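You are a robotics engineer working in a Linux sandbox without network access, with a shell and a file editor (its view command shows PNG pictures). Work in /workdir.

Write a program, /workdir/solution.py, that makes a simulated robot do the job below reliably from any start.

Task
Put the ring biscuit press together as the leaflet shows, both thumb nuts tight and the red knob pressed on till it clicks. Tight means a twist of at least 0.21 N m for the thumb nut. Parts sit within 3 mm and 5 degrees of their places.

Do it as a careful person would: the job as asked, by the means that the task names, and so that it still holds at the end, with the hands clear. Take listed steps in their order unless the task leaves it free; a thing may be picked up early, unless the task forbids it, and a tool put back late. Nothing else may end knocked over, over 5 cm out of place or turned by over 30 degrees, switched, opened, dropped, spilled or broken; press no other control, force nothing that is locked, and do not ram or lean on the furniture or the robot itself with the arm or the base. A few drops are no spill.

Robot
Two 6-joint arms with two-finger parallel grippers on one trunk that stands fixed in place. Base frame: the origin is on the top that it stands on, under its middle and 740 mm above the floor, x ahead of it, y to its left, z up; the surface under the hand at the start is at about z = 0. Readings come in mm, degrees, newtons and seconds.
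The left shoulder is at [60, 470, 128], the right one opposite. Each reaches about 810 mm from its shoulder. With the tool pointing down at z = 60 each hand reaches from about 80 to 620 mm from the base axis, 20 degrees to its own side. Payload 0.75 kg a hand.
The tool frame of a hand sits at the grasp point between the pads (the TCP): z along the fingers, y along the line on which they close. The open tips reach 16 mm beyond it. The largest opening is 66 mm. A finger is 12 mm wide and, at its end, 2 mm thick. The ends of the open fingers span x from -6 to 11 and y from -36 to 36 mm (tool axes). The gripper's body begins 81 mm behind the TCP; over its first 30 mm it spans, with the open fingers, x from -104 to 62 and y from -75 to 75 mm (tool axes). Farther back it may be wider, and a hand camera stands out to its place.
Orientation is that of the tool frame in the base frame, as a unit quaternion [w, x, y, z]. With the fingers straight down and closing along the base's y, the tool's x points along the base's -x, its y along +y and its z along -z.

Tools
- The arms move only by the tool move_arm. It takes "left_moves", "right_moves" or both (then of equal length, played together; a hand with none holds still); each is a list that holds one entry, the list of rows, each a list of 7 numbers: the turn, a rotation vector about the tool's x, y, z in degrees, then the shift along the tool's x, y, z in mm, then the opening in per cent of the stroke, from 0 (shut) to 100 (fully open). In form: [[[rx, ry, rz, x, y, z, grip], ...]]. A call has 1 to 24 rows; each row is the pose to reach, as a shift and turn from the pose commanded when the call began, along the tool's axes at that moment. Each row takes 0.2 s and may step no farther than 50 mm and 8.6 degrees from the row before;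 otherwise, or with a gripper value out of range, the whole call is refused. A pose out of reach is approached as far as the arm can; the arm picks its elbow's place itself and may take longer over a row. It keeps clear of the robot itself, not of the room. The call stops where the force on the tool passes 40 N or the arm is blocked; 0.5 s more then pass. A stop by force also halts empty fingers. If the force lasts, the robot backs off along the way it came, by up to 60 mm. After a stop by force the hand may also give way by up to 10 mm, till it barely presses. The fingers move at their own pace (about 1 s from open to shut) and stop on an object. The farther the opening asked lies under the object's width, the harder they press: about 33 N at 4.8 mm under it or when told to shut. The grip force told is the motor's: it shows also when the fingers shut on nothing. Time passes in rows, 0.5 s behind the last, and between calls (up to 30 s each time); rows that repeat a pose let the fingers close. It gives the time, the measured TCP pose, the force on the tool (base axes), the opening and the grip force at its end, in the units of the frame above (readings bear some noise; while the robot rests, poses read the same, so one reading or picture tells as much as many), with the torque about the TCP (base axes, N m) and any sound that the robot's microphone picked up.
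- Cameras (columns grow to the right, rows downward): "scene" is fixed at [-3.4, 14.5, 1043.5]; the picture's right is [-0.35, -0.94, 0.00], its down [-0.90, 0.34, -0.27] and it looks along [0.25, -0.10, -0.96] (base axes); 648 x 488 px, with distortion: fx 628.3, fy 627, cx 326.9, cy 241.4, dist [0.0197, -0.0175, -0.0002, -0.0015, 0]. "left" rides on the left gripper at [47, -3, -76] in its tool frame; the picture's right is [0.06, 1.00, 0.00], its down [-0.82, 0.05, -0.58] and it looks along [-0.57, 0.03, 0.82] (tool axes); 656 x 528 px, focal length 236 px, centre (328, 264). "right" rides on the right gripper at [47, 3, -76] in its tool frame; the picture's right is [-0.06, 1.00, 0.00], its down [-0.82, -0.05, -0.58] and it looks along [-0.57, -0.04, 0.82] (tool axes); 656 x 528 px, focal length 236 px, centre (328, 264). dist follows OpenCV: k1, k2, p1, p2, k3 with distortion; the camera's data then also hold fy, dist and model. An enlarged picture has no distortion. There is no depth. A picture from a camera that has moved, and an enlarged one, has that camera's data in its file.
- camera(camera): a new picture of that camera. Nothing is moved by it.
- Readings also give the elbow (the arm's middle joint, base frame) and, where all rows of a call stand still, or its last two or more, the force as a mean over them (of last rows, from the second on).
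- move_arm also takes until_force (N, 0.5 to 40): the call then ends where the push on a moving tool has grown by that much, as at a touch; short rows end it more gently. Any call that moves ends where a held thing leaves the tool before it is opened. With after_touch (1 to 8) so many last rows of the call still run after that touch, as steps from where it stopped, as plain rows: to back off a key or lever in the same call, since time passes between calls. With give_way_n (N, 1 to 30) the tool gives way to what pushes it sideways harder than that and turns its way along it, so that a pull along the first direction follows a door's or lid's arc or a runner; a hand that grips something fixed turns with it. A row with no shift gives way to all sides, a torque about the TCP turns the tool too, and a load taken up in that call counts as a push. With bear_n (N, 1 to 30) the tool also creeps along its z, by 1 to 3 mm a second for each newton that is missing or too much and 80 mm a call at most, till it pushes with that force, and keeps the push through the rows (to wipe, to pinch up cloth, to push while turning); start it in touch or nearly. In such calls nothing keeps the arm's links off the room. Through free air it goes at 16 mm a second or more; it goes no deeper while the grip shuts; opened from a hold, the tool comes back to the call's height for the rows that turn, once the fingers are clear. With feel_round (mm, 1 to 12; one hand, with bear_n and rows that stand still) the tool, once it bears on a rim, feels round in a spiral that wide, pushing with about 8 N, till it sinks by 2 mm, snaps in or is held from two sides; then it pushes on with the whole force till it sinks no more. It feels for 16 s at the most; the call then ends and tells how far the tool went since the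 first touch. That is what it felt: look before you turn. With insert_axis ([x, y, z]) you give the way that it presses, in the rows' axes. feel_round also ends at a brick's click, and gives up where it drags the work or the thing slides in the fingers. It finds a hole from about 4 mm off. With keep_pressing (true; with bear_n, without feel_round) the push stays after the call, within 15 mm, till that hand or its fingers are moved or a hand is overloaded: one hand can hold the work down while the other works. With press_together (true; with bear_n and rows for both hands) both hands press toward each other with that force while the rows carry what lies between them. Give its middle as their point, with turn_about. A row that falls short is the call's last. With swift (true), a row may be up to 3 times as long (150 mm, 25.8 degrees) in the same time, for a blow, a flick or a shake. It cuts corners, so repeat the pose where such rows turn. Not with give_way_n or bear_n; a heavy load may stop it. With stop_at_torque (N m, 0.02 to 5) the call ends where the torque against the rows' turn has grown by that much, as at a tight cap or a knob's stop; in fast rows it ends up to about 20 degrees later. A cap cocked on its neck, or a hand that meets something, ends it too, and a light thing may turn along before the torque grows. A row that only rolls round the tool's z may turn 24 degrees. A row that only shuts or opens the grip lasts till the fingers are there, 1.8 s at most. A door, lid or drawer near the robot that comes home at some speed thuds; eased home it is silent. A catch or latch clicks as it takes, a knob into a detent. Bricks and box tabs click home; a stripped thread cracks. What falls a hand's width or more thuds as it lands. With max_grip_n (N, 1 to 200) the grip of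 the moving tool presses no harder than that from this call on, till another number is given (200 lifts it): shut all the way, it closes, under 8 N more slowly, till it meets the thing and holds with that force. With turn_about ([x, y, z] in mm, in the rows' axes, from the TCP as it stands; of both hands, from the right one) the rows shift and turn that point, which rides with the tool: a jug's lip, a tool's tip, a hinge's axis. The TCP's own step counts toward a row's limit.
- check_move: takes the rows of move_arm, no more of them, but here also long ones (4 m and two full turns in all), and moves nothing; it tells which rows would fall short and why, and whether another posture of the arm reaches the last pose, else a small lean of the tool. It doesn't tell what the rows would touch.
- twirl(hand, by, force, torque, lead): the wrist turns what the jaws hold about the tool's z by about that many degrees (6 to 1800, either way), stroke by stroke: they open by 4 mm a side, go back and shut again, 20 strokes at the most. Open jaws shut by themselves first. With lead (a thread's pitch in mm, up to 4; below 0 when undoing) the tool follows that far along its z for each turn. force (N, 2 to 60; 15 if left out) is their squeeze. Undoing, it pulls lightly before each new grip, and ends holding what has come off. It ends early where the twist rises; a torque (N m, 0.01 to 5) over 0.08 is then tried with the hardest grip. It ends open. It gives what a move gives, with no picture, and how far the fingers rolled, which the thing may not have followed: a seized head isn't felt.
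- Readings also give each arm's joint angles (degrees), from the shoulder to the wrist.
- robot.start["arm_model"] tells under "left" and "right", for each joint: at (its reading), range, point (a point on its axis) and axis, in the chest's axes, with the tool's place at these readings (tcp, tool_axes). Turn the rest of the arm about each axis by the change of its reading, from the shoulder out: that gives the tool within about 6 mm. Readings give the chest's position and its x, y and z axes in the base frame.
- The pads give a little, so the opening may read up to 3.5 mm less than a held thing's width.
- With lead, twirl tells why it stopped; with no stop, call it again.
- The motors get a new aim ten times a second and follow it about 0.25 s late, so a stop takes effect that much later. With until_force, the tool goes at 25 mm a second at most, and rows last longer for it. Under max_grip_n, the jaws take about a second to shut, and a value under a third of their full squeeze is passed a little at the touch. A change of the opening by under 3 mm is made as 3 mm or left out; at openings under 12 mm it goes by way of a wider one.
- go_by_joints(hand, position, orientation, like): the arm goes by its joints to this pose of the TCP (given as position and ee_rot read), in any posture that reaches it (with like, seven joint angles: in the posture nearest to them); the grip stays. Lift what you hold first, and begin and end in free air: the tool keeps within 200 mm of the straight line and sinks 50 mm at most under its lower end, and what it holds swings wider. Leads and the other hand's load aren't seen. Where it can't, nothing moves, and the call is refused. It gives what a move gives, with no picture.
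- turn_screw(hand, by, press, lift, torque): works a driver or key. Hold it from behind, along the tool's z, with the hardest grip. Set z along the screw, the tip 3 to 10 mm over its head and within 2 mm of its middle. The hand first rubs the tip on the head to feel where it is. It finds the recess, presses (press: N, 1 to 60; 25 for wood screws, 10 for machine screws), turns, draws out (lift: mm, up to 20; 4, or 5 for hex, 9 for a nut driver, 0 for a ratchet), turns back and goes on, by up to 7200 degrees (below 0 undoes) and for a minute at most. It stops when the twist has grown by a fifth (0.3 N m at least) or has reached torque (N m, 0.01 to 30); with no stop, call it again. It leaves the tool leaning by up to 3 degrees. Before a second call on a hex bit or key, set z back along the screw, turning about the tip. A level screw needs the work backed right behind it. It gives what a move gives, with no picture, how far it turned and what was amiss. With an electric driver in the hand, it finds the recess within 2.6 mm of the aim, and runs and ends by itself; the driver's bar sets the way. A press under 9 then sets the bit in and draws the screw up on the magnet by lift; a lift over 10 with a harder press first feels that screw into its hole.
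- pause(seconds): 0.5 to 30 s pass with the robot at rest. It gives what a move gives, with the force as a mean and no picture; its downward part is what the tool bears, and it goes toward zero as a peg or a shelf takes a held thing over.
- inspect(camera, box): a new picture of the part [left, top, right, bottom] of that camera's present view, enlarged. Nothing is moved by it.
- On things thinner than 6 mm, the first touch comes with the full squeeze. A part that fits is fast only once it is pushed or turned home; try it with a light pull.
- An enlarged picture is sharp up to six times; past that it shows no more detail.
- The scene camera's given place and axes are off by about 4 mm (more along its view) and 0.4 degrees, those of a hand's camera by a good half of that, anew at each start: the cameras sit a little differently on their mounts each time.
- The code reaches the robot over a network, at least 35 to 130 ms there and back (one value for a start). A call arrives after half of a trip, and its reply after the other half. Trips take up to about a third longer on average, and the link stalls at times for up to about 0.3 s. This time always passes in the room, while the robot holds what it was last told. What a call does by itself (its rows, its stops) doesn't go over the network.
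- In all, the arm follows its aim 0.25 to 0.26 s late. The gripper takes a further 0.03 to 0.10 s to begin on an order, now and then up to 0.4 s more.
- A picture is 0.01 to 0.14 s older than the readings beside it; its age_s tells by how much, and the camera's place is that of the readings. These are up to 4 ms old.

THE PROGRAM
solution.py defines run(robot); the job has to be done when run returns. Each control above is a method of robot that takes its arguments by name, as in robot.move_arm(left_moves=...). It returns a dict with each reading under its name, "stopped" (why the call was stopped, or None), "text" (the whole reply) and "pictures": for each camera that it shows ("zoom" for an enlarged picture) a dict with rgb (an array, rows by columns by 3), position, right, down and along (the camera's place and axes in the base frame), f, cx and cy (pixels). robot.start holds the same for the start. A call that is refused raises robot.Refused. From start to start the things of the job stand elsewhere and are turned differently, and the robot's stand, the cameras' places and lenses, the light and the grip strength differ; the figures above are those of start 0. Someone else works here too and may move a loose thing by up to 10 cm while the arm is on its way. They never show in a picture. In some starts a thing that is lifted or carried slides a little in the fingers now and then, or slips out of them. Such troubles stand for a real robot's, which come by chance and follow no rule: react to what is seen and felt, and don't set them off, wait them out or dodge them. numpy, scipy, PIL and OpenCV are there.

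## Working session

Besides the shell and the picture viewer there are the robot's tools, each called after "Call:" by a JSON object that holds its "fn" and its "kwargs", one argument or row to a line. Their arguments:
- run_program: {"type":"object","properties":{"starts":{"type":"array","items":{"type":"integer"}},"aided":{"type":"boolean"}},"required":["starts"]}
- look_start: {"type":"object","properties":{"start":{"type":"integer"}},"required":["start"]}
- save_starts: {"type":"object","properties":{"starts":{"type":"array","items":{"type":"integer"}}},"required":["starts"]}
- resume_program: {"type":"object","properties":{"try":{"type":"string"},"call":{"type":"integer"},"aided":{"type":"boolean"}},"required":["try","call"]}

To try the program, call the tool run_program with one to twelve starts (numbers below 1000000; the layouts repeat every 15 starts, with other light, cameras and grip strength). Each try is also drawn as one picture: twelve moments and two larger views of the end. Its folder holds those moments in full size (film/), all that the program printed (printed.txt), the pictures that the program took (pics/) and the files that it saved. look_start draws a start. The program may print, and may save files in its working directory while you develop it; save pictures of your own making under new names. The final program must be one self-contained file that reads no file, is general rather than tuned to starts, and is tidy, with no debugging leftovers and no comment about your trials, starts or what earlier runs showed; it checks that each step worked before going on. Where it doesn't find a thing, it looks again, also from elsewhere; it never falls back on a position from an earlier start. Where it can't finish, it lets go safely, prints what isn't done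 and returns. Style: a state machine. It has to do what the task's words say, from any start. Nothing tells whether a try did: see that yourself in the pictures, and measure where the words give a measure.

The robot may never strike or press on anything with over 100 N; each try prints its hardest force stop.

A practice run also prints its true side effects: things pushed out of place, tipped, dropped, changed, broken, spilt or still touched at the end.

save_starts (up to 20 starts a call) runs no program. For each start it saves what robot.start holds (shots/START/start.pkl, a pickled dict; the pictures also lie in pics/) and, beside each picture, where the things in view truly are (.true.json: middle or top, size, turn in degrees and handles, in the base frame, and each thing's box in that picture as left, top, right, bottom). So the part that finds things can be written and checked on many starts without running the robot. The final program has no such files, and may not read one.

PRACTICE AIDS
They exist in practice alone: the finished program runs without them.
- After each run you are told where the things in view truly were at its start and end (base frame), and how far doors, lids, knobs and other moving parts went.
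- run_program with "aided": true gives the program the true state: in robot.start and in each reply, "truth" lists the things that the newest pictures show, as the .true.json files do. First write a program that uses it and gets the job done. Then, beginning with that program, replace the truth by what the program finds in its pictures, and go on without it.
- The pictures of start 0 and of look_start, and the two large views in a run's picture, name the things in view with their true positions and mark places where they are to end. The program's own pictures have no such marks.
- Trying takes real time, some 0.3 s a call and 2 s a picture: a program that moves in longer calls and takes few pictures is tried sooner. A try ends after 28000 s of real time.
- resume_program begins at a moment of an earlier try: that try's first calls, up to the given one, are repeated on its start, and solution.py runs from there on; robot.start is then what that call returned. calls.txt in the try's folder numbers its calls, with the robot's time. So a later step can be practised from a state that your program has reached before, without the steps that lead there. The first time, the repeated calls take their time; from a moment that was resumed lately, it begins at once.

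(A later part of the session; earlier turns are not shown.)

```bash
cd /workdir; cat src/x_job.py
```

```text
# ---------------------------------------------------------------- the job

STOCK = [('leaflet', 1), ('board', 2), ('knob', 1), ('cup', 1), ('yoke', 1), ('bridge', 1), ('dish', 1), ('plunger', 1),
         ('sleeve', 2), ('die', 1), ('nut', 2), ('barrel', 1)]
STATIONS = np.array([(x, y * side, 20) for x, y in ((300, 250), (470, 280), (140, 170), (280, 480), (400, 40))
                     for side in (1, -1)])
RECEIVERS = {'cup': 'yoke', 'die': 'cup', 'barrel': 'cup', 'plunger': 'barrel', 'bridge': 'plunger', 'knob': 'plunger'}
SEEN = 0.42  # the least share of the stand's edges that has to agree with a picture
FREE_TURN = NUT_TRAVEL / PITCH * 360 + 60  # how far a nut runs before it can meet the bridge
TIGHT = 0.21 + 0.07  # N m: the twist that is asked for, and the wrist's friction on top of it
FAULTS = (Trouble, ValueError, IndexError, np.linalg.LinAlgError, cv2.error)


class Job:
    """The state machine. Each state is a method that returns the next one."""

    def __init__(self, robot):
        self.rig, self.world = Rig(robot), World()
        self.done, self.troubles, self.shunned, self.stations = [], Counter(), [], []
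        self.step, self.picks, self.turned = LEAFLET_ORDER[0], Counter(), Counter()
        self.arm = self.grip = self.target = self.turning = None
        self.fall, self.gates, self.attempts, self.twists, self.upset = 0.0, [], 0, [], False

    def run(self):
        state = self.rise
        while state:
            try:
                state = state()
            except FAULTS as trouble:
                print('Trouble at the %s: %s' % (self.step[0], trouble))
                self.troubles[self.step] += 1
                state = self.recover if self.troubles[self.step] <= 6 else self.finish

    # ------------------------------------------------------------ moving and looking

    def go(self, arm, pose):
        """Move a hand by a clear way; if there is none, the other hand makes way first."""
        try:
            path = route(self.world, arm, pose)
        except Trouble:
            self.park(self.rig.other(arm))
            path = route(self.world, arm, pose)
        arm.drive(path)

    def park(self, arm):
        side = np.sign(arm.shoulder[1])
        pose = Pose(tool_rotation(-80 * side, 20), (290, 420 * side, 300))
        if max(arm.pose.gap(pose)) > 25:
            arm.drive(route(self.world, arm, pose))

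    def park_both(self):
        """Park the higher hand first; a hand that finds no way out is first drawn back and up a little."""
        for arm in sorted(self.rig.arms, key=lambda arm: -arm.pose.p[2]):
            try:
                self.park(arm)
            except Trouble:
                arm.line(arm.pose.shifted(30 * Z - 30 * arm.pose.axis))
        for arm in self.rig.arms:
            self.park(arm)

    def is_clear(self, arm, busy):
        return self.world.slack(arm, Pose.join([arm.pose]), OPEN, balls=busy)[0] > 2

    def make_room(self, poses):
        """Park the idle hand if it is where the working hand is to go."""
        idle = self.rig.other(self.arm)
        if not self.is_clear(idle, space_of(self.arm, Pose.join(poses))):
            self.park(idle)

    def watch(self, point, poses):
        """Bring the idle hand to where it sees a point from the side, clear of poses that the working hand takes."""
        idle, tool = self.rig.other(self.arm), self.arm.pose
        busy, ahead = space_of(self.arm, Pose.join([tool, *poses])), unit(flat(tool.axis - 0.3 * tool.R[:, 0]))

        def cost_of(sights):
            return 4 * (unit(flat(sights)) @ ahead) ** 2 + ((angle(sights, -Z) - 65) / 20) ** 2

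        camera = self.rig.camera(idle)
        across, down, depth = camera.local(point)
        in_view = 0 < depth < 400 and -0.9 < down / depth < -0.2 and abs(across / depth) < 0.6
        if not (in_view and cost_of(point - camera.p) < 1.5 and self.is_clear(idle, busy)):
            with suppress(Trouble):
                idle.drive(route(self.world, idle, plan_look(self.world, idle, point, 270, cost_of, busy)))

    def anchor(self, arm, view, others=()):
        """Learn from the press in a picture where the hand's camera truly was; tells whether it could."""
        press = self.world.press
        doubt = arm.model.expected(arm.q, press[0].middle)
        for leeway in (0, within((12, 12, 1), (0.3, 0.3, 4))):
            fit = locate([view], press, [*others, *self.world.loose], doubt + leeway)
            if fit.score > SEEN and fit.count > 60:
                arm.model.learn(arm.q, fit)
                view.camera, view.screens = self.rig.camera(arm), self.rig.screens(arm)
                return True
        return False

    def press_views(self, points, others=()):
        """Pictures round some points from the hands that see the press, and from one whose load hides it."""
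        marks = np.vstack([self.world.stand.pose([(-POST_X, 0, 190), (POST_X, 0, 190), (0, 0, 30)]), points])
        arms = sorted(self.rig.arms, key=lambda arm: arm is not self.arm)
        views = [self.rig.snap(arm, None if arm is self.arm else marks, 20) for arm in arms]
        anchored = [self.anchor(arm, view, others) for arm, view in zip(arms, views)]
        if not any(anchored):
            raise Trouble('the stand is not seen')
        return [view for arm, view, sure in zip(arms, views, anchored) if sure or arm.held]

    # ------------------------------------------------------------ states: finding the things

    def rise(self):
        for arm in self.rig.arms:
            way = Z + unit(flat(arm.shoulder - arm.pose.p))
            arm.line(arm.pose.shifted(way * max(300 - arm.pose.p[2], 0)), pace=25)
        return self.survey

    def survey(self):
        """Look over the table from the scene's camera and from both hands, parked at its sides."""
        rig, world = self.rig, self.world
        self.arm, self.upset = None, False
        self.park_both()
        scene = rig.overview()
        hands = [rig.snap(arm, box((60, 560), np.sign(arm.shoulder[1]) * np.array([-60, 440]), (0, 60)), grain=0.85)
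                 for arm in rig.arms]
        if not self.find_stand([scene]) and not world.stand and not self.find_stand(hands):
            self.stations = self.stations or list(STATIONS)
            for arm in rig.arms:
                x, y, _ = self.stations.pop(0)
                self.go(arm, Pose(tool_rotation(0, 10), (x, np.sign(y) * np.clip(abs(y), 200, 420), 340)))
            if not self.find_stand([rig.overview()]):
                raise Trouble('the stand is not found')
            return self.survey
        for arm, view in zip(rig.arms, hands):
            if not self.anchor(arm, view):
                self.look_at(arm, world.stand.middle)
        self.take_stock([scene, *hands])
        self.stations = [ghost.middle for ghost in world.ghosts[-1:]] + list(STATIONS)
        return self.audit if self.picks else self.search

    def audit(self):
        """See whether trouble has unseated the last part, or has left the next one on the press."""
        world, name = self.world, self.step[0]
        if self.done and not self.turned[self.done[-1]]:
            last = self.done[-1]
            part = world.placed.pop(last)
            if not self.judge(last, part.pose):
                world.placed[last] = part
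            if last not in world.placed:
                self.done.pop()
        if self.turned[self.step] < 360 and (world.placed.pop(self.step, None) or self.missing(name)):
            self.judge(self.step, seat_goal(world, self.step).poses[0])
        return self.search

    def find_stand(self, views):
        """Find the stand, and let what is on it follow if it has been moved."""
        world, found = self.world, None
        if world.stand:
            fit = locate(views, world.press, world.loose, within((15, 15, 2), (0.3, 0.3, 5)))
            found = Find(views[0], world.stand, World(), fit) if fit.score > SEEN else None
        if not found:
            found = find(views, 'stand', World())
            if not found or found.quality < 0.3:
                return False
        pose = found.grounded(world).pose
        world.stand = world.stand or Body('stand', pose)
        if world.stand.pose.R[:, 0] @ pose.R[:, 0] < 0:
            pose = pose @ Pose(about(Z, 180))
        if max(world.stand.pose.gap(pose)) > 3:
            motion = pose @ world.stand.pose.inv()
            for body in world.press:
                body.pose = motion @ body.pose
        return True

    def look_at(self, arm, point):
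        """Look down on a place from well above it."""
        pose = plan_look(self.world, arm, point, 360, lambda sights: ((angle(sights, -Z) - 25) / 20) ** 2,
                         space_of(self.rig.other(arm)))
        self.go(arm, pose)
        view = self.rig.snap(arm, point[None], 220, grain=0.85)
        self.anchor(arm, view)
        return view

    def missing(self, kind):
        return dict(STOCK)[kind] - sum(body.kind == kind for body in self.world.bodies)

    def take_stock(self, views):
        """Forget the things that the pictures do not bear out, and search them for those that are missing."""
        world = self.world
        for kind, _ in STOCK:
            store = world.loose if kind in KINDS else world.others
            for body in [body for body in store if body.kind == kind]:
                store.remove(body)
                found = weigh(views, body, world, within((5, 5, 3), 3 if kind in KINDS else (0.4, 0.4, 2)))
                if found.gain > -0.5:
                    store.append(found.grounded(world) if found.quality > 0.55 else body)
        for kind, _ in STOCK:
            for _ in range(self.missing(kind)):
                found = find(views, kind, world)
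                if not found or found.gain < 0.6:
                    break
                (world.loose if kind in KINDS else world.others).append(found.grounded(world))

    def search(self):
        """As long as a thing is missing, look from one more place."""
        if not any(self.missing(kind) for kind, _ in STOCK) or not self.stations:
            return self.choose
        point = self.stations.pop(0)
        arm = min(self.rig.arms, key=lambda arm: norm(arm.shoulder - point))
        with suppress(Trouble):
            self.park(self.rig.other(arm))
            view = self.look_at(arm, point)
            self.take_stock([view, self.rig.overview()])
        return self.search

    # ------------------------------------------------------------ states: taking a part

    def choose(self):
        """Take up the leaflet's next step: plan to bring its part, or first to put down what hinders that."""
        world, arms = self.world, self.rig.arms
        if len(self.done) == len(LEAFLET_ORDER):
            return self.finish
        self.step = LEAFLET_ORDER[len(self.done)]
        name, goal = self.step[0], seat_goal(world, self.step)
        if self.step in world.placed:
            return {'nut': self.reach_nut, 'knob': self.press_knob}.get(name, self.tick_off)
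        parts = [body for body in world.loose if body.kind == name]
        parts.sort(key=lambda body: norm(body.middle - goal.poses.p[0]))
        self.picks[self.step] += 1
        if not parts or self.picks[self.step] > 14:
            raise Trouble('it is not found, or not to be had')
        near = [body for body in world.loose if body.kind != name]
        near.sort(key=lambda body: body.distance(parts[0].middle))
        plans = [partial(plan_aside, part=body) for body in near if world.on_stand(body)]
        plans += [partial(plan_grip, part=part, goal=goal) for part in parts]
        plans += [partial(plan_aside, part=part, goal=goal) for part in parts]
        plans += [partial(plan_aside, part=body) for body in near[:2] if body.distance(parts[0].middle) < 110]
        self.grip = next(filter(None, (plan(world, arms, shunned=self.shunned) for plan in plans)), None)
        if not self.grip:
            world.loose.remove(parts[0])
            world.ghosts.append(parts[0])
            raise Trouble('no way to take it')
        self.arm = self.grip.arm
        return self.reach

    def tick_off(self):
        self.done.append(self.step)
        self.shunned = []
        return self.choose

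    def reach(self):
        """Bring the open hand before the part."""
        arm, grip = self.arm, self.grip
        before = grip.pick.shifted(-APPROACH * grip.pick.axis)
        self.make_room([before, grip.pick])
        arm.opening = gape(grip.part.kind, 16)
        self.shunned.append(grip.pick)
        self.go(arm, before)
        self.shunned.pop()
        return self.inspect_part

    def inspect_part(self):
        """See the part from close by, since it may lie otherwise than it seemed, or have been moved."""
        arm, grip, world, part = self.arm, self.grip, self.world, self.grip.part
        whole, close = self.rig.snap(arm), self.rig.snap(arm, corners(part), 15)
        world.loose.remove(part)
        found = weigh([close], part, world, within((8, 8, 4), 5))
        if found.quality < 0.75:
            other = find([whole], part.kind, world, part.middle, 140)
            if other and not alike(other.body, found.body):
                other = weigh([self.rig.snap(arm, corners(other.body), 15)], other.body, world, within((3, 3, 4), 5))
                found = max(found, other, key=lambda each: each.gain - 1e3 * (each.quality < 0.35))
        if found.quality < 0.35:
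            world.ghosts.append(part)
            self.shunned.append(grip.pick)
            raise Trouble('the %s is not where it seemed to be' % part.kind)
        old, part.pose = part.at(part.pose), twin(found.body, part)
        world.loose.append(part)
        tilt = angle(old.pose.axis, part.pose.axis)
        if KINDS[part.kind].plate:
            motion = part.pose @ old.pose.inv()
        else:
            motion = Pose().turned(swing(old.pose.axis, part.pose.axis), old.middle).shifted(part.middle - old.middle)
        grip.pick = motion @ grip.pick
        rise = sunk(part, world) * Z
        if tilt > 12 or old.pose.gap(motion @ old.pose)[1] > 12 or norm(part.middle - old.middle) > 22 \
                or not np.isfinite(pick_crowding(world, arm, part, grip.pick.shifted(rise + Z))):
            part.pose = part.pose.shifted(rise)
            return self.choose
        return self.grasp

    def grasp(self):
        arm, grip, world, part = self.arm, self.grip, self.world, self.grip.part
        self.shunned.append(grip.pick)
        arm.settle(grip.pick.shifted(-25 * grip.pick.axis), tries=1)
        arm.line(grip.pick.shifted(-3 * grip.pick.axis), pace=9)
        arm.line(grip.pick)
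        arm.grip(0)
        if not arm.spans(part.kind):
            arm.grip(gape(part.kind, 16))
            arm.line(grip.pick.shifted(-APPROACH * grip.pick.axis))
            raise Trouble('the fingers did not close on the %s' % part.kind)
        planned = arm.pose.inv() @ grip.pick
        arm.held = part.at((planned @ grip.in_hand).shifted(-Y * planned(PAD)[1]))
< truncated lines 302-341 >
...arm.held = load.moved(tool.inv() @ fit.motion)

    # ------------------------------------------------------------ states: putting it in place

    def tool_for(self, height, offset=0 * Z):
        """The tool's pose that holds the part at a height over its target."""
        return self.target.shifted(Z * height + offset) @ self.arm.held.pose.inv()

    def height(self):
        return self.arm.load.pose.p[2] - self.target.p[2]

    def dangles(self):
        """Whether a long part has slid so far that it hangs by its very end."""
        held = self.arm.held
        return KINDS[held.kind].slide > 0 and held.pose.local(PAD)[2] > held.shape.high[2] - 2

    def carry(self):
        """Bring the part over its place. If it is held lower than planned, it may be let go a little early."""
        arm, goal, kind = self.arm, self.grip.goal, KINDS[self.arm.held.kind]
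        for early in (0, 3):
            hold = arm.held.pose.inv().shifted(early * Z)
            put = plan_put(self.world, arm, arm.load, goal, hold)
            if put:
                break
        if not put or (goal.seat and self.dangles()):
            return self.set_aside
        self.target = put[0]
        self.fall = put_crowding(self.world, arm, arm.load, goal, self.target, hold)[1]
        tops = self.tool_for(goal.heights[-1] + 3).shifted(np.outer([1, 0.5, 0], goal.seat * kind.slide * Z))
        highest = next((top for top in tops if np.isfinite(posture_cost(arm, top))), tops[-1])
        lowest = self.tool_for(self.fall)
        way = [lowest, highest, lowest.shifted(-45 * lowest.axis)]
        self.make_room(way)
        self.go(arm, highest)
        if not goal.seat:
            return self.put_down
        self.watch(self.target.p + Z * goal.heights[-1], way)
        self.gates = kind.gates
        return self.align

    def set_aside(self):
        """Find a place on the table for the part as it is held; failing that, take it back to where it was."""
        arm, grip = self.arm, self.grip
        for goal in table_goals(self.world, arm.load):
            if plan_put(self.world, arm, arm.load, goal, arm.held.pose.inv()):
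                grip.goal = goal
                return self.carry
        self.target = sketch_of(arm.held.kind).rested(Pose.join([grip.pick @ arm.held.pose]), self.world)[0][0]
        self.go(arm, self.tool_for(APPROACH))
        return self.put_down

    def put_down(self):
        arm = self.arm
        with suppress(Trouble):
            self.see_load()
        arm.line(self.tool_for(7))
        arm.line(self.tool_for(-2.5), pace=4, free=False)
        self.world.loose.append(arm.load.at(Pose(arm.load.pose.R, flat(arm.load.pose.p) + Z * self.target.p[2])))
        self.let_go(-45 * arm.pose.axis)
        return self.survey if self.upset else self.choose

    def let_go(self, away):
        arm, name = self.arm, self.arm.held.kind
        arm.held = None
        arm.grip(gape(name, 8))
        arm.line(arm.pose.shifted(away), pace=15)

    def receiver(self):
        return self.world.placed.get((RECEIVERS.get(self.step[0]), 0))

    def align(self):
        """See from both hands how the part sits in the fingers and where its way in lies."""
        arm, world, receiver = self.arm, self.world, self.receiver()
        views = self.press_views(np.vstack([corners(arm.load), self.target.p + Z * self.gates[0]]), [arm.load])
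        self.see_load(views)
        if receiver:
            others = [body for body in world.bodies if body is not receiver] + [arm.load]
            found = refine(views, [receiver], others, within((0.7, 0.7, 0.3), 0.4), receiver.middle)
            receiver.pose = found.motion @ receiver.pose
        begun = len(self.gates) < len(KINDS[self.step[0]].gates)
        if angle(arm.load.pose.axis, Z) > 12 or (self.dangles() and not begun):
            if self.attempts > 3 or begun:
                raise Trouble('it has turned in the fingers')
            self.attempts += 1
            return self.carry
        if not KINDS[self.step[0]].plate:
            self.target = Pose(swing(arm.load.pose.axis, Z) @ arm.load.pose.R, self.target.p)
        return self.insert

    def lower(self, height):
        """Lower the part by short stages, so that it is never pushed hard; tells whether it got to a height."""
        stage = self.height()
        while stage > height:
            stage = max(self.height() - 12, height)
            if self.arm.line(self.tool_for(stage), pace=6, free=False) or self.height() > stage + 7.5:
                return False
        return True

    def pass_gate(self, gate, offset):
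        """Line the part up just over a hole or a post and lower it with a light push; stir it if it catches."""
        arm, plate = self.arm, KINDS[self.step[0]].plate
        points = [(-POST_X, 0, 0), (POST_X, 0, 0)] if plate else [(0, 0, 0)]
        for above in (6, 4.5, 3.5, 3, 2.5):
            arm.line(self.tool_for(gate + above, offset))
            if norm(flat(arm.load.pose(points) - self.target(points) - offset)).max() < 1.1 - above / 8:
                break
        below = max(gate - 7, -3)
        pushing = self.tool_for(below, offset)
        stopped = arm.line(pushing, pace=4, free=False)
        for width in (1.3, 2.6)[:1 + self.attempts]:
            if stopped or self.height() < max(below, 0) + 3:
                break
            phases = np.arange(22) * 45.0
            sizes = width * np.sin(np.linspace(0.3, np.pi, 22)) ** 0.5
            turns = about(Z, plate * np.degrees(sizes / POST_X) * 0.6 * level(phases * 0.6)[:, 1])
            stirring = pushing.turned(turns, self.target.p).shifted(level(phases) * sizes[:, None])
            stopped = arm.follow(stirring, free=False)
        if not arm.holding:
            raise Trouble('it has left the fingers')
        return self.height() < max(below, 0) + 3

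    def insert(self):
        """Lower the part through its gates and onto its seat, and let go there."""
        arm, receiver, kind = self.arm, self.receiver(), KINDS[self.step[0]]
        self.rig.sounds = ''
        for gate in self.gates:
            first = gate == kind.gates[0]
            offset = flat(receiver.pose(Z * receiver.shape.high[2]) - self.target.p) if receiver and first else 0 * Z
            if not (first or self.lower(gate + 12)) or not self.pass_gate(gate, offset):
                return self.back_out
        if self.height() > self.fall + 1 and not self.lower(self.fall - 2):
            return self.back_out
        self.let_go(Z * (POST_TOP + 25 - arm.pose.p[2]) if kind.plate else -45 * arm.pose.axis)
        return self.verify

    def back_out(self):
        """The part has caught: raise it over the gate that it has to pass."""
        self.attempts, gates = self.attempts + 1, KINDS[self.step[0]].gates
        if self.attempts > 4:
            raise Trouble('it does not go in')
        self.gates = [gate for gate in gates if gate < self.height() + 6] or gates
        self.arm.line(self.tool_for(max(self.gates[0] + 6, self.height() + 3)))
        return self.align

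    def verify(self):
        if not self.judge(self.step, self.target):
            raise Trouble('it is not seen in its place')
        return self.choose

    def judge(self, step, seat):
        """Look for a step's part on and over its seat, and tell whether it is seen.
        On its seat it counts as placed; otherwise it counts as loose, to be taken again."""
        world, part = self.world, Body(step[0], seat)
        rises = [Pose(p=Z * rise) for rise in np.arange(-3, KINDS[part.kind].gates[0] + 10, 9)]
        views = self.press_views(np.vstack([corners(part), corners(part) + rises[-1].p]), [part])
        fit = locate(views, [part], world.bodies, within(1.5, 1.5))
        if fit.score < 0.58:
            other = relocate(views, part, world.bodies, within(5, 10), rises, fit)
            in_colour = max(Find(view, part, world, other).quality for view in views)
            if (other.worth if part.kind == 'plunger' else in_colour) > 0.54:
                fit = other
        if fit.score < 0.47:
            return False
        errors = np.abs(change_of(fit.motion, part.middle)) - 1.5 * np.sqrt(np.diag(fit.doubt))
        part.pose = fit.motion @ part.pose
        if np.any(errors[:5] > (2.6, 2.6, 3 if part.pose.p[2] > seat.p[2] else 8, 3.2, 3.2)):
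            world.loose.append(part)
        else:
            world.placed[step] = part
        return True

    # ------------------------------------------------------------ states: the nuts and the knob

    def reach_nut(self):
        """Bring a hand round the nut, at the beginning of its swing."""
        nut = self.world.placed[self.step]
        point = seat_goal(self.world, self.step).poses.p[0] + 12.5 * Z
        self.turning = turning = plan_turning(self.world, self.rig.arms, nut, point)
        self.arm = arm = turning.arm
        above, swings = turning.tools(0) @ turning.DRAWN_BACK, turning.tools(np.linspace(0, turning.arc, 6))
        self.make_room([above, swings])
        arm.opening, self.twists = turning.GAPE, []
        self.go(arm, above)
        self.watch(point, [swings])
        self.anchor(arm, self.rig.snap(arm))
        arm.line(turning.tools(0, self.nut_drop()))
        return self.spin

    def nut_drop(self, turn=0):
        return np.minimum((self.turned[self.step] + turn) / 360 * PITCH, NUT_TRAVEL)

    def twist(self):
        """The twist that the nut takes from the hand, the wrist's friction included."""
        return self.arm.torque @ self.arm.pose.axis / self.arm.pose.axis[2]

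    def swing_hand(self, turns, drops, opening):
        """Open or shut the fingers, then swing the hand quickly about the nut."""
        arm = self.arm
        commands = arm.commands(arm.model.joints(self.turning.tools(turns, drops)))[0]
        stopped = arm.send(Pose.join([arm.sent, commands]), opening, swift=True)
        if stopped or (opening == 0 and not arm.spans('nut')):
            raise Trouble('the hand lost its hold on it: %s' % stopped)

    def swing_back(self, turn):
        """Let go of the nut and swing back in an arch, so that the fingertips cannot catch the bridge."""
        turns = np.linspace(turn, 0, int(turn / 24) + 2)
        self.swing_hand(np.array([turn, *turns, 0]), self.nut_drop() - np.append(np.full(len(turns) + 1, 9), 0),
                        self.turning.GAPE)

    def spin(self):
        """Run the nut down its thread by one quick stroke."""
        self.arm.settle(self.turning.tools(0, self.nut_drop()), within=2.5, tries=2)
        arc = min(self.turning.arc, FREE_TURN - self.turned[self.step])
        if arc < 30:
            return self.tighten
        turns = np.linspace(0, arc, int(arc / 24) + 2)[1:]
        self.swing_hand(turns, self.nut_drop(turns), 0)
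        self.turned[self.step] = FREE_TURN if self.twist() > 0.22 else self.turned[self.step] + arc
        self.swing_back(arc)
        return self.spin

    def tighten(self):
        """Turn the nut on in small steps, till its twist has twice been read as tight."""
        arm, turn = self.arm, 0.0
        arm.grip(0)
        while sum(twist > TIGHT for twist in self.twists) < 2 and sum(twist > 0.16 for twist in self.twists) < 10:
            stride = 8 if max(self.twists[-3:], default=0) > 0.13 else 22
            if turn + stride > self.turning.arc:
                self.turned[self.step] += turn
                self.swing_back(turn)
                if self.turned[self.step] > FREE_TURN + 1500:
                    raise Trouble('it does not come tight')
                return self.spin
            turn += stride
            stopped = arm.follow(self.turning.tools(turn - stride * np.array([2, 1, 0]) / 3, NUT_TRAVEL), free=False)
            if stopped or not arm.spans('nut'):
                raise Trouble('the hand lost its hold on it: %s' % stopped)
            self.twists.append(self.twist())
        arm.grip(self.turning.GAPE)
        arm.line(self.turning.tools(turn) @ Turning.DRAWN_BACK)
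        return self.check_nut

    def check_nut(self):
        """The nut has to be down on the bridge, and to have taken enough twist."""
        nut, seat = self.world.placed.pop(self.step), seat_goal(self.world, self.step).poses[0]
        nut.pose = seat.shifted(-NUT_TRAVEL * Z)
        fit = locate(self.press_views(corners(nut), [nut]), [nut], self.world.bodies, within((0.7, 0.7, 3), 1))
        self.world.placed[self.step] = nut
        gap = change_of(fit.motion, nut.middle)[2]
        if max(self.twists) < TIGHT - 0.03 or (fit.score > 0.5 and gap > 3):
            self.turned[self.step] = FREE_TURN - max(gap - 1.5, 0) / PITCH * 360
            raise Trouble('it is not tight')
        print('A nut is tight: the twist was read as %.2f N m.' % max(self.twists))
        return self.tick_off

    def press_knob(self):
        """Push on the knob with the shut fingertips, ever harder, till it is heard to snap on."""
        knob = self.world.placed[self.step]
        if 'snap' not in self.rig.sounds:
            arm, touch = plan_push(self.world, self.rig.arms, knob, knob.pose(Z * knob.shape.high[2]))
            self.arm = arm
            self.make_room([touch])
            arm.opening = 0
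            self.go(arm, touch.shifted(25 * Z))
            self.anchor(arm, self.rig.snap(arm))
            arm.settle(touch.shifted(7 * Z), within=2, tries=2)
            for depth in np.arange(2, 45, 4.0):
                stopped = arm.follow(touch.shifted(np.outer([2 - depth, -depth], Z)), free=False, hold=2)
                if stopped or 'snap' in self.rig.sounds or arm.force[2] > 33:
                    break
            arm.line(touch.shifted(35 * Z), free=False)
        if 'snap' not in self.rig.sounds:
            raise Trouble('it did not click')
        return self.tick_off

    # ------------------------------------------------------------ states: trouble and the end

    def recover(self):
        """Put down what is still held, and look afresh."""
        arm, self.upset = self.arm, True
        if arm and arm.holding:
            if self.world.on_stand(arm.load):
                self.lift()
            return self.set_aside
        if arm and (arm.held or arm.opening == 0):
            arm.grip(gape(arm.held.kind, 8) if arm.held else Turning.GAPE)
            arm.held = None
        for arm in self.rig.arms:
            arm.opening = OPEN if arm.pose.p[2] > 260 else arm.opening
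        return self.survey

    def finish(self):
        """Let go of anything that is held, take the hands clear and tell what is left undone."""
        with suppress(*FAULTS):
            state = self.recover
            while state != self.survey:
                state = state()
        with suppress(*FAULTS):
            self.park_both()
        undone = [name for name, _ in LEAFLET_ORDER[len(self.done):]]
        print('Not done: %s.' % ', '.join(undone) if undone else 'The press is put together.')
```

```bash
cd /workdir; cat src/d_search.py src/c_parts.py src/f_model.py
```

```text
# ---------------------------------------------------------------- finding things

PAINTS = {'stand': 'green', 'leaflet': 'print', 'board': 'blue', 'knob': 'red', 'cup': 'brass', 'yoke': 'white',
          'bridge': 'green', 'dish': 'white', 'plunger': 'white', 'sleeve': 'black', 'die': 'black', 'nut': 'brass',
          'barrel': 'steel'}
PAINTED_UP_TO = {'stand': 19, 'plunger': 15}
TABLE_LOW, TABLE_HIGH = np.array([-10, -600]), np.array([760, 640])


def evenly(rows, count):
    return rows[np.linspace(0, len(rows) - 1, count).astype(int)]


def on_table(points):
    return np.all((points[:, :2] > TABLE_LOW) & (points[:, :2] < TABLE_HIGH), 1)


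def mean_at(paint, u, v):
    return cv2.remap(paint, u, v, cv2.INTER_NEAREST, borderValue=0.2).mean(1)


class Sketch:
    """The points by which a thing is known: within its coloured part, on its edges and just outside its outline.
    The barrel mirrors what is round it, so it is known by its bright rim."""

    def __init__(self, kind):
        self.kind, self.body = kind, Body(kind, Pose())
        self.turned = kind in KINDS and not KINDS[kind].plate
        shape, self.top = self.body.shape, PAINTED_UP_TO.get(kind, np.inf)
        points = np.random.default_rng(0).uniform(shape.low, shape.high, (20000, 3))
        points = points[shape.distance(points) < -0.6]
        self.weight, self.inner = points.mean(0), points[points[:, 2] < self.top][:28]
        if kind == 'barrel':
            self.inner[:20] = 19.1 * level(np.arange(20) * 18) + 87.5 * Z
        rims = np.vstack([shape.edges(eye, self.body.radius / 4)[0] for eye in 900 * unit([[1, 1, 1], [-1, -1, -1]])])
        self.rims = rims[np.unique(np.argmax(rims @ unit(np.random.default_rng(0).normal(size=(120, 3))).T, 0))]
        if kind in KINDS and KINDS[kind].plate:
            self.rims = box(np.linspace(shape.low[0], shape.high[0], 11), *zip(shape.low[1:], shape.high[1:]))

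    @lru_cache(None)
    def seen_from(self, polar, azimuth):
        """Edge points, points a step along the edge from them and points outside; and the edges' length in radii."""
        shape = self.body.shape
        eye = self.body.centre + about(Z, azimuth) @ about(Y, polar) @ Z * max(400, 3 * self.body.radius)
        points, tangents, outs = shape.edges(eye, self.body.radius / 20)
        shown = np.flatnonzero(~shape.blocks(points + 0.25 * outs, eye - points))
        outer = (points + outs * (3 + self.body.radius / 25))[points[:, 2] <= self.top]
        outer = outer[~shape.blocks(np.tile(eye, (len(outer), 1)), 2 * (outer - eye))]
        chosen = evenly(shown, 64)
        return np.vstack([points[chosen], (points + 0.3 * tangents)[chosen], evenly(outer, 24)]), len(shown) / 20

    def marks(self, view, poses):
        """Columns and rows of those points for each pose, and the edges' lengths."""
        eyes = poses.inv()(view.camera.p) - self.body.centre
        azimuths, step = heading(eyes), 6 if self.turned else 15
        if self.turned:
            poses, azimuths = poses @ Pose(about(Z, azimuths)), 0 * azimuths
        keys = angle(eyes, Z) // step * 1000 + (azimuths + 7.5) % 360 // 15
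        u, v = np.zeros((2, len(poses), 152), np.float32)
        lengths = np.zeros(len(poses))
        for key in np.unique(keys):
            group = keys == key
            points, lengths[group] = self.seen_from((key // 1000 + 0.5) * step, key % 1000 * 15)
            u[group], v[group] = view.cast(poses[group], points)
        return u, v, lengths

    def likeness(self, view, paint, poses, blur):
        """How well each pose fits a picture, with blur mm of leeway at the edges."""
        u, v, lengths = self.marks(view, poses)
        bins = bins_of(v[:, :64] - v[:, 64:128], u[:, 64:128] - u[:, :64])
        edges = view.response(u[:, :64], v[:, :64], bins, blur / view.scale(np.median(poses.p, 0))).mean(1)
        colour = mean_at(paint, *view.cast(poses, self.inner)) - 0.7 * mean_at(paint, u[:, 128:], v[:, 128:])
        return (edges - 0.15) * (lengths / 10) ** 0.3 + colour * 0.5

    def rotations(self, random, count):
        """Ways in which the thing may stand or lie. The leaflet faces the robot."""
        tilts, span = np.zeros(count), 50 if self.kind == 'leaflet' else 180
        if self.turned:
            tilts = random.choice([0, 180, 90], count, p=[0.7, 0.1, 0.2])
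            tilts = np.where(random.random(count) < 0.5, tilts, random.uniform(0, 125, count))
        elif self.kind in KINDS:
            tilts = random.uniform(0, 35, count) * (random.random(count) < 0.2)
        roll = random.choice([0, 0, 0, 90], count) * (self.kind == 'bridge')
        return about(Z, random.uniform(-span, span, count)) @ about(Y, tilts) @ about(X, roll)

    def sown(self, random, eye, sights, count):
        """Random poses on the table, each with a coloured point on one of some lines of sight."""
        sights, R = sights[random.integers(len(sights), size=count)], self.rotations(random, count)
        marks = apply(R, self.inner[random.integers(len(self.inner), size=count)])
        heights = marks[:, 2] - (R[:, 2] @ self.rims.T).min(1) + 4
        return Pose(R, eye + sights * ((heights - eye[2]) / sights[:, 2])[:, None] - marks)

    def rested(self, poses, world):
        """The poses raised or lowered till the thing lies on what is under it, and how likely it is to stay so.
        The dish is too squat to stay on its side."""
        rims = (poses.R.reshape(-1, 3) @ self.rims.T).reshape(len(poses), 3, -1) + poses.p[..., None]
        gaps = rims[:, 2] - (world.ground(rims[:, 0], rims[:, 1]) if self.kind in KINDS else 0)
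        lowest = gaps.min(1, keepdims=True)
        touching = gaps < lowest + 2 + self.body.radius / 25
        for leaflet in [body for body in world.others if body.kind == 'leaflet']:
            near = leaflet.distance(poses.p) < 2 * self.body.radius
            touching[near] |= np.abs(leaflet.distance(rims[near].swapaxes(1, 2) - lowest[near, None] * Z)) < 9
        levers = rims[:, :2] - poses(self.weight)[:, :2, None]
        overhang = np.max([np.where(touching, way[0] * levers[:, 0] + way[1] * levers[:, 1], 99).min(1)
                           for way in level(TURNS[::3])], 0)
        upright = np.abs(poses.axis[:, 2]) if self.kind in ('barrel', 'sleeve') else poses.axis[:, 2]
        odds = 0.55 + 0.35 * ramp(overhang, 16, 1) + 0.1 * ramp(upright, 0.97, 0.995)
        return poses.shifted(-lowest * Z), odds * np.where((np.abs(upright) < 0.85) & (self.kind == 'dish'), 0.75, 1)


sketch_of = lru_cache(None)(Sketch)


class Find:
    """A thing as fitted in a picture. quality tells how well it fits there; gain also counts how much it explains,
    and how likely it is to lie so. A part that is up on the press is seen against the press, and may lie any way.
    A plunger whose head is hidden is judged by its rod."""

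    def __init__(self, view, body, world, fit):
        body, fit = right_way_up(view, body.moved(fit.motion), world, fit)
        self.body, self.view, sketch, poses = body, view, sketch_of(body.kind), Pose.join([body.pose])
        seen = sketch.inner[~view.hidden(body.pose(sketch.inner), world.bodies)]
        self.quality = self.gain = 0.0
        if fit.count and (len(seen) > 4 or body.kind == 'plunger'):
            rested, odds = sketch.rested(poses, world)
            aloft = body.kind in KINDS and body.pose.p[2] > rested.p[0, 2] + 15 and world.on_stand(body)
            paint = view.paint(PAINTS[body.kind], world.loose if aloft else world.bodies)
            u, v, lengths = sketch.marks(view, poses)
            shown = ramp(fit.count * max(5 * view.scale(body.middle), 0.5) / (lengths[0] * body.radius), 0, 0.7)
            inside = mean_at(paint, *view.cast(poses, seen))[0] if len(seen) > 4 else 0.5
            outside = mean_at(paint, u[:, 128:], v[:, 128:])[0]
            self.quality = fit.score * fit.count / (fit.count + 6) * ramp(inside, 0.1, 0.7) * shown ** 0.5
            self.quality *= plainness(view, body, world) if body.kind == 'barrel' else 1 - 0.8 * outside * (not aloft)
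            behind, eye = view.reach(view.project(body.pose(sketch.inner)), 0), view.camera.p
            printed = sum(other.blocks(behind, eye).mean() for other in world.others if other.kind == 'leaflet')
            chance = (0.28 + 0.1 * printed if body.kind in KINDS else 0.15) * shown
            self.gain = max((self.quality * max(odds[0], aloft) - chance) * fit.count ** 0.4, -1.2)

    def grounded(self, world):
        """The body slid along the line of sight: a part till it is not sunk, another thing till it stands level."""
        body, sight = self.body, self.view.camera.p - self.body.middle
        if body.kind in KINDS:
            return body.at(body.pose.shifted(sight / sight[2] * sunk(body, world)))
        pivot = body.pose(Z * PAINTED_UP_TO.get(body.kind, body.centre[2]))
        pose = body.pose.turned(swing(body.pose.axis, Z), pivot)
        return body.at(pose.shifted(-sight / sight[2] * pose.p[2]))


def right_way_up(view, part, world, fit):
    """A fitted part and its fit; or the part turned over, if that accounts for clearly more edges in the picture."""
    if part.kind in KINDS and KINDS[part.kind].mirror:
        over = part.at(part.pose @ Pose().turned(about(Y, 180), KINDS[part.kind].mirror * Z))
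        other = refine([view], [over], world.bodies, within(1.5, 3), over.middle)
        if (other.score - 0.2) * other.count > (fit.score - 0.2) * fit.count + 4.5:
            return over.moved(other.motion), other
    return part, fit


def plainness(view, barrel, world):
    """How evenly coloured a barrel is along its length, as a true one is and a patterned cloth is not."""
    around = level(heading(barrel.pose.local(view.camera.p)) + np.arange(-40, 41, 20))
    points = barrel.pose((20.5 * around[:, None] + np.outer(np.arange(9, 80, 10), Z)).reshape(-1, 3))
    shown = ~view.hidden(points, world.bodies).reshape(len(around), -1)
    tones = cv2.remap(view.tone, np.float32(view.project(points)).reshape(len(around), -1, 2), None, cv2.INTER_NEAREST)
    jumps = norm(np.diff(tones * TONE_STEP, axis=1))[shown[:, 1:] & shown[:, :-1]]
    return ramp(np.median(jumps), 0.3, 0.13) if len(jumps) else 0.5


def sunk(part, world):
    """How far a part seems to lie in what is under it."""
    return max(sketch_of(part.kind).rested(Pose.join([part.pose]), world)[0].p[0, 2] - part.pose.p[2], 0)


def seeds_of(view, contrast, kind, others, near, reach, random):
    """Lines of sight, each 1 mm down, to pixels that stand out by a thing's colour."""
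    weights = np.maximum(contrast[::2, ::2], 0).ravel().astype(float) ** 3 + 1e-9
    rows, columns = np.divmod(random.choice(len(weights), 12000, p=weights / weights.sum()), contrast[0, ::2].size)
    points = view.reach(2.0 * np.column_stack([columns, rows]), 20)
    rays = (points - view.camera.p) / (view.camera.p[2] - 20)
    keep = on_table(points) & (contrast[2 * rows, 2 * columns] > 0.1) & (view.camera.local(points)[:, 2] < 2.2 * view.f)
    if near is not None:
        keep &= norm(np.cross(unit(rays), near - view.camera.p)) < reach + Body(kind, Pose()).radius
    lifted = points - rays * (75 if kind == 'barrel' else 0) * (random.random((len(rays), 1)) < 0.5)
    return rays[keep][~view.hidden(lifted[keep], others)]


def leaders(order, places, axes):
    """The first few in an order that differ in place or axis, at most five for one place."""
    chosen, crowd = [], np.zeros(len(places))
    while len(order) and len(chosen) < 36:
        chosen.append(order[0])
        near = norm(places[order] - places[order[0]]) < 1
        crowd[order[near]] += 1
        order = order[~(near & (norm(axes[order] - axes[order[0]]) < 1)) & (crowd[order] < 5)]
    return np.array(chosen)


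def clash(body, other):
    """Whether one body lies deep in another."""
    if norm(body.middle - other.middle) > body.radius + other.radius or other.kind in ('board', 'peg'):
        return False
    sketch = sketch_of(body.kind)
    return np.mean(other.distance(body.pose(sketch.inner)) < 0.5) > 0.2 \
        or other.distance(body.pose(sketch.rims)).min() < -4 - other.radius / 25


def candidates(view, kind, world, near, reach):
    """Poses of a thing that fit a picture: a swarm is sown on pixels of its colour and bred."""
    sketch, random, count = sketch_of(kind), np.random.default_rng(0), 24000
    paint = view.paint(PAINTS[kind], world.bodies)
    span = int(2 * sketch.body.radius / view.scale(300 * X if near is None else near)) | 1
    contrast = paint - 0.8 * cv2.blur(paint, (span, span)) * (kind in KINDS)
    rays = seeds_of(view, contrast, kind, world.bodies, near, reach, random)
    if len(rays) < 5:
        return []
    swarm = sketch.sown(random, view.camera.p, rays, count)
    swarm = swarm[np.argsort(0.3 * random.random(count) - mean_at(contrast, *view.cast(swarm, sketch.inner)))[:7000]]
    for blur in np.geomspace(3 + sketch.body.radius / 15, max(0.8, 1.4 * view.scale(np.median(swarm.p, 0))), 7):
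        swarm, odds = sketch.rested(swarm, world)
        middles = swarm(sketch.body.centre)
        scores = sketch.likeness(view, paint, swarm, blur) + 0.5 * odds + on_table(middles)
        scores -= 0 if near is None else norm(middles - near) > reach
        best = leaders(np.argsort(-scores)[:3000], middles / (8 + sketch.body.radius / 3), swarm.axis / 0.35)
        elders, parents = swarm[best], best[(len(best) * random.random(1800) ** 2).astype(int)]
        sizes = blur * random.choice([0.4, 1, 2], (len(parents), 1))
        turns = random.normal(size=(len(parents), 3)) * np.degrees(sizes / sketch.body.radius)
        turns[:, :2] *= (random.random((len(parents), 1)) < 0.6) * (1 if sketch.turned else 0.3 * (kind in KINDS))
        young = swarm[parents].turned(rot(turns), middles[parents])
        swarm = Pose.join([elders, young.shifted(random.normal(size=turns.shape) * sizes * 0.6)])
        if blur > 2.5 and sketch.turned:
            spots = elders(sketch.inner).reshape(-1, 3)
            swarm = Pose.join([swarm, sketch.sown(random, view.camera.p, spots - view.camera.p, 2500)])
    bodies, others = (Body(kind, elders[i]) for i in range(len(elders))), world.bodies + FIXTURES * (kind in KINDS)
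    return list(islice((body for body in bodies if not any(clash(body, other) for other in others)), 7))


def weigh(views, body, world, doubt, first=None):
    """Fit a body in each picture, or in each but that of a first Find. Gives the best Find, with the gain of all."""
    finds = [first if first and view is first.view
             else Find(view, body, world, locate([view], [body], world.bodies, doubt)) for view in views]
    best, total = max(finds, key=lambda each: each.gain), sum(each.gain for each in finds)
    best.gain = total * 0.4 ** sum(alike(best.body, ghost, 25, 30) for ghost in world.ghosts if ghost.kind == body.kind)
    return best


def find(views, kind, world, near=None, reach=np.inf):
    """Search pictures for a thing that the world doesn't hold yet, within reach of a point. What is found in one
    picture is tried in the others. Gives a Find, or None."""
    doubt, finds = within((4, 4, 3), 5 if kind in KINDS else (0.4, 0.4, 3)), []
    for view in views:
        fits = [(body, refine([view], [body], world.bodies, doubt, body.middle, spreads=(2.5, 1.5, 1)))
                for body in candidates(view, kind, world, near, reach)]
        found = sorted((Find(view, body, world, fit) for body, fit in fits), key=lambda each: -each.gain)
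        for first in found[:3]:
            if first.gain > 0 and not any(alike(first.body, each.body) for each in finds):
                finds.append(weigh(views, first.body, world, doubt, first))
    return max((each for each in finds if each.gain > 0), key=lambda each: each.gain, default=None)


def alike(body, other, shift=6, tilt=8):
    return norm(body.middle - other.middle) < shift and angle(body.pose.axis, twin(other, body).axis) < tilt


def twin(part, like):
    """Of the poses in which a part looks the same, the one that is turned least from that of another."""
    kind, turns = KINDS.get(part.kind), [0 * Z]
    if kind and kind.reversible:
        turns += [180 * X, 180 * Y, 180 * Z]
    poses = part.pose @ Pose().turned(rot(turns), part.centre)
    return poses[np.argmin(poses.gap(like.pose)[1])]


# ---------------------------------------------------------------- the press and its parts (mm)

POST_X, POST_TOP, PITCH = 62.0, 200.0, 1.25


def stand_shape():
    shape = Shape().plate(190, 110, 19, fillet=3.5, feet=2.6).turned([(27.3, 19), (33, 19), (33, 22.8), (27.3, 22.8)])
    for x in (-POST_X, POST_X):
        shape.turned([(0, 19), (9, 19), (9, 75), (5, 75), (5, 181.5), (3.9, 181.5), (3.9, 197.5), (2.9, POST_TOP),
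                      (0, POST_TOP)], (x, 0), smooth=(5, 6))
    return shape


SHAPES = {
    'stand': stand_shape(),
    'dish': Shape().turned([(0, 0), (25, 0), (25, 18), (22, 18), (22, 3), (0, 3)]),
    'yoke': Shape().plate(156, 58, 10, [(-POST_X, 5.5), (0, 24), (POST_X, 5.5)]),
    'cup': Shape().turned([(15.5, 0), (23.5, 0), (23.5, 14), (28, 14), (28, 23), (21.7, 23), (20.6, 21.5),
                           (20.6, 3.5), (15.5, 3.5)]),
    'die': Shape().turned([(16.6, 0), (20, 0), (20, 4.4), (16.6, 4.4)])
                  .turned([(0, 0), (5.8, 0), (5.8, 30), (0, 30)]),
    'barrel': Shape().turned([(18.2, 0), (20, 0), (20, 88), (18.2, 88)]),
    'plunger': Shape().turned([(0, 0), (17.2, 0), (17.2, 15), (5, 15), (5, 127), (3.8, 128), (0, 128)]),
    'sleeve': Shape().turned([(5.5, 0), (9, 0), (9, 85), (5.5, 85)]),
    'bridge': Shape().plate(156, 30, 12, [(-POST_X, 5.5), (0, 6), (POST_X, 5.5)]),
    'nut': Shape().turned([(4.2, 1), (5.2, 0), (7.8, 0), (7.8, 5.7), (13.9, 5.7), (13.9, 16), (4.2, 16)]),
    'knob': Shape().turned([(5.7, 0), (14, 0), (14, 13.5), (21, 15.5), (21, 24.3), (17.5, 28), (10, 31.3), (0, 32),
                            (0, 12), (5.7, 12)], smooth=(5, 6)),
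    'peg': Shape().turned([(0, 0), (5, 0), (5, 22), (0, 22)]),
    'board': Shape().plate(220, 220, 8, fillet=1.5),
    'leaflet': Hull(np.array([(x, y, z) for x, z in ((-96, 0), (57, 265), (96, 0)) for y in (-210, 210)])),
}


class Kind:
    """How a part is handled. seat: the height of its bottom when it is put in place. width: what the fingers span.
    holds: heights of the pads on it, or for a plate places along it, best first. gates: heights over the seat
    where it has to find a hole or a post. lean: the range of the tool's tilt from its axis when it is put in place.
    rests: tilts at which it may be put down. fall: how far it may drop down the posts by itself.
    slide: the room that is left under it while it is carried, since it may slide in the fingers.
    mirror: the height about which it looks much the same both ways up, though it has a right one."""

    def __init__(self, seat, width, holds, gates, lean=(0, 100), rests=(0,), fall=0.0, slide=0.0, mirror=None,
                 reversible=False, plate=False):
        self.seat, self.width, self.holds, self.gates, self.lean = seat, width, holds, gates, lean
        self.rests, self.fall, self.slide, self.mirror = rests, fall, slide, mirror
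        self.reversible, self.plate = reversible, plate


KINDS = {
    'dish': Kind(19, 50, (14, 17, 9), (4,), rests=(0, 90), mirror=9),
    'yoke': Kind(75, 58, (0, -8, 8, -16, 16), (125, 107), (-45, 45), fall=70, reversible=True, plate=True),
    'cup': Kind(71, 56, (24.5, 26, 19), (14,), rests=(0, 72)),
    'die': Kind(74.5, 11.6, (27, 24), (19.5,), rests=(0, 61)),
    'barrel': Kind(79, 40, (66, 55, 44, 76), (25, 15), rests=(0, 90), slide=20, reversible=True),
    'plunger': Kind(104.5, 10, (85, 100, 75), (62.5,), rests=(0, 96), slide=20),
    'sleeve': Kind(85, 18, (68, 55, 43), (115, 97), rests=(0, 90), slide=20, reversible=True),
    'bridge': Kind(170, 30, (0, -8, 8), (62.5, 30, 12), (-45, 45), reversible=True, plate=True),
    'nut': Kind(189, 27.6, (12, 14, 10, 6), (11,), (0, 70), rests=(0, 90), mirror=10.85),
    'knob': Kind(222, 42, (21, 19), (10.5,), (0, 120), rests=(0, 95)),
}
NUT_TRAVEL = 7.0
LEAFLET_ORDER = [('dish', 0), ('yoke', 0), ('cup', 0), ('die', 0), ('barrel', 0), ('plunger', 0), ('sleeve', -1),
                 ('sleeve', 1), ('bridge', 0), ('nut', -1), ('nut', 1), ('knob', 0)]


class ArmModel:
    """Where the hand truly is for a reading. A Kalman filter learns, from pictures of the stand, the joints' offsets
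    and sag, the arm's mounting, and a last twist that holds only near the posture where it was seen."""
    SPREAD = np.ravel([(0.4, 0.4, 0.4, 3, 3, 3), (0, 0.5, 0.5, 1, 1, 0), (9, 9, 2, 0.3, 0.3, 0.3),
                       (0.8, 0.8, 0.8, 0.2, 0.2, 0.2)])

    def __init__(self, shoulder):
        self.shoulder, self.seen_at = shoulder, None
        self.state = np.zeros(24)
        self.doubt = np.diag(self.SPREAD ** 2)

    def loads(self, q):
        """Gravity's torque at each joint, in units of its own."""
        tool, points, axes = chain(self.shoulder, q)
        masses = [(1, 0.8, (points[..., 1, :] + points[..., 2, :]) / 2),
                  (2, 0.8, (points[..., 2, :] + points[..., 3, :]) / 2), (5, 1.0, tool.p - 100 * tool.axis)]
        torques = sum(mass * np.sum(axes * np.cross(at[..., None, :] - points, -Z), -1) * (np.arange(6) <= last)
                      for last, mass, at in masses)
        return torques / [1, 800, 400, 100, 100, 100]

    def nearness(self, q):
        return 0.0 * q[..., 0] if self.seen_at is None else np.exp(-(norm(q - self.seen_at) / 50) ** 2)

    def true(self, q):
        offsets, sag, base, local = self.state.reshape(4, 6)
        tool = chain(self.shoulder, q + offsets + sag * self.loads(q))[0]
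        tool = tool.turned(rot(base[3:]), self.shoulder).shifted(base[:3])
        twist = np.multiply.outer(self.nearness(q), local)
        return Pose(rot(twist[..., 3:]) @ tool.R, tool.p + twist[..., :3])

    def joints(self, pose, rounds=3):
        """The readings at which the hand truly is at a pose, or as near to it as the arm stretches."""
        q = joints_for(self.shoulder, pose)
        for _ in range(rounds):
            q = joints_for(self.shoulder, pose @ self.true(q).inv() @ chain(self.shoulder, q)[0])
        return q

    def move_to(self, q):
        keep = np.concatenate([np.ones(18), np.full(6, min(self.nearness(q), 0.95))])
        self.state[18:] *= self.nearness(q)
        self.doubt = self.doubt * np.outer(keep, keep) + np.diag(self.SPREAD ** 2 * (1 - keep ** 2))
        self.seen_at = q

    def slopes(self, q, pivot):
        """How a point that rides with the hand shifts and turns with each of the model's numbers."""
        def turns(axes, origins):
            return np.hstack([np.radians(np.cross(axes, pivot - origins)), axes])

        tool, points, axes = chain(self.shoulder, q)
        joints, shifts = turns(axes, points), np.eye(3, 6)
        return np.vstack([joints, joints * self.loads(q)[:, None], shifts, turns(np.eye(3), self.shoulder),
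                          shifts, turns(np.eye(3), tool.p)]).T

    def expected(self, q, point):
        """The covariance with which a thing at a point may appear shifted and turned from the hand."""
        self.move_to(q)
        slopes = self.slopes(q, point)
        return 2 * slopes @ self.doubt @ slopes.T + within(1.5, 0.4)

    def learn(self, q, fit):
        """Take in the fit of the stand, seen from the hand at the readings q. A fit that is far from what was expected
        means that the stand has been nudged; the arm's mounting then follows it."""
        wanted = fit.motion.inv() @ self.true(q)
        slopes = self.slopes(q, fit.pivot)
        error = change_of(fit.motion.inv(), fit.pivot)
        if error @ np.linalg.solve(slopes @ self.doubt @ slopes.T + fit.doubt, error) > 30:
            self.doubt[12:18, 12:18] += within(norm(error[:3]) * (X + Y + 0.2 * Z) + 3 * abs(error[5]), error[5] * Z)
        gain = self.doubt @ slopes.T @ np.linalg.inv(slopes @ self.doubt @ slopes.T + fit.doubt)
        before = self.state.copy()
        for _ in range(3):
            error = change_of(wanted @ self.true(q).inv(), fit.pivot)
            self.state = before + gain @ (error + slopes @ (self.state - before))
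        self.doubt = self.doubt - gain @ slopes @ self.doubt
```

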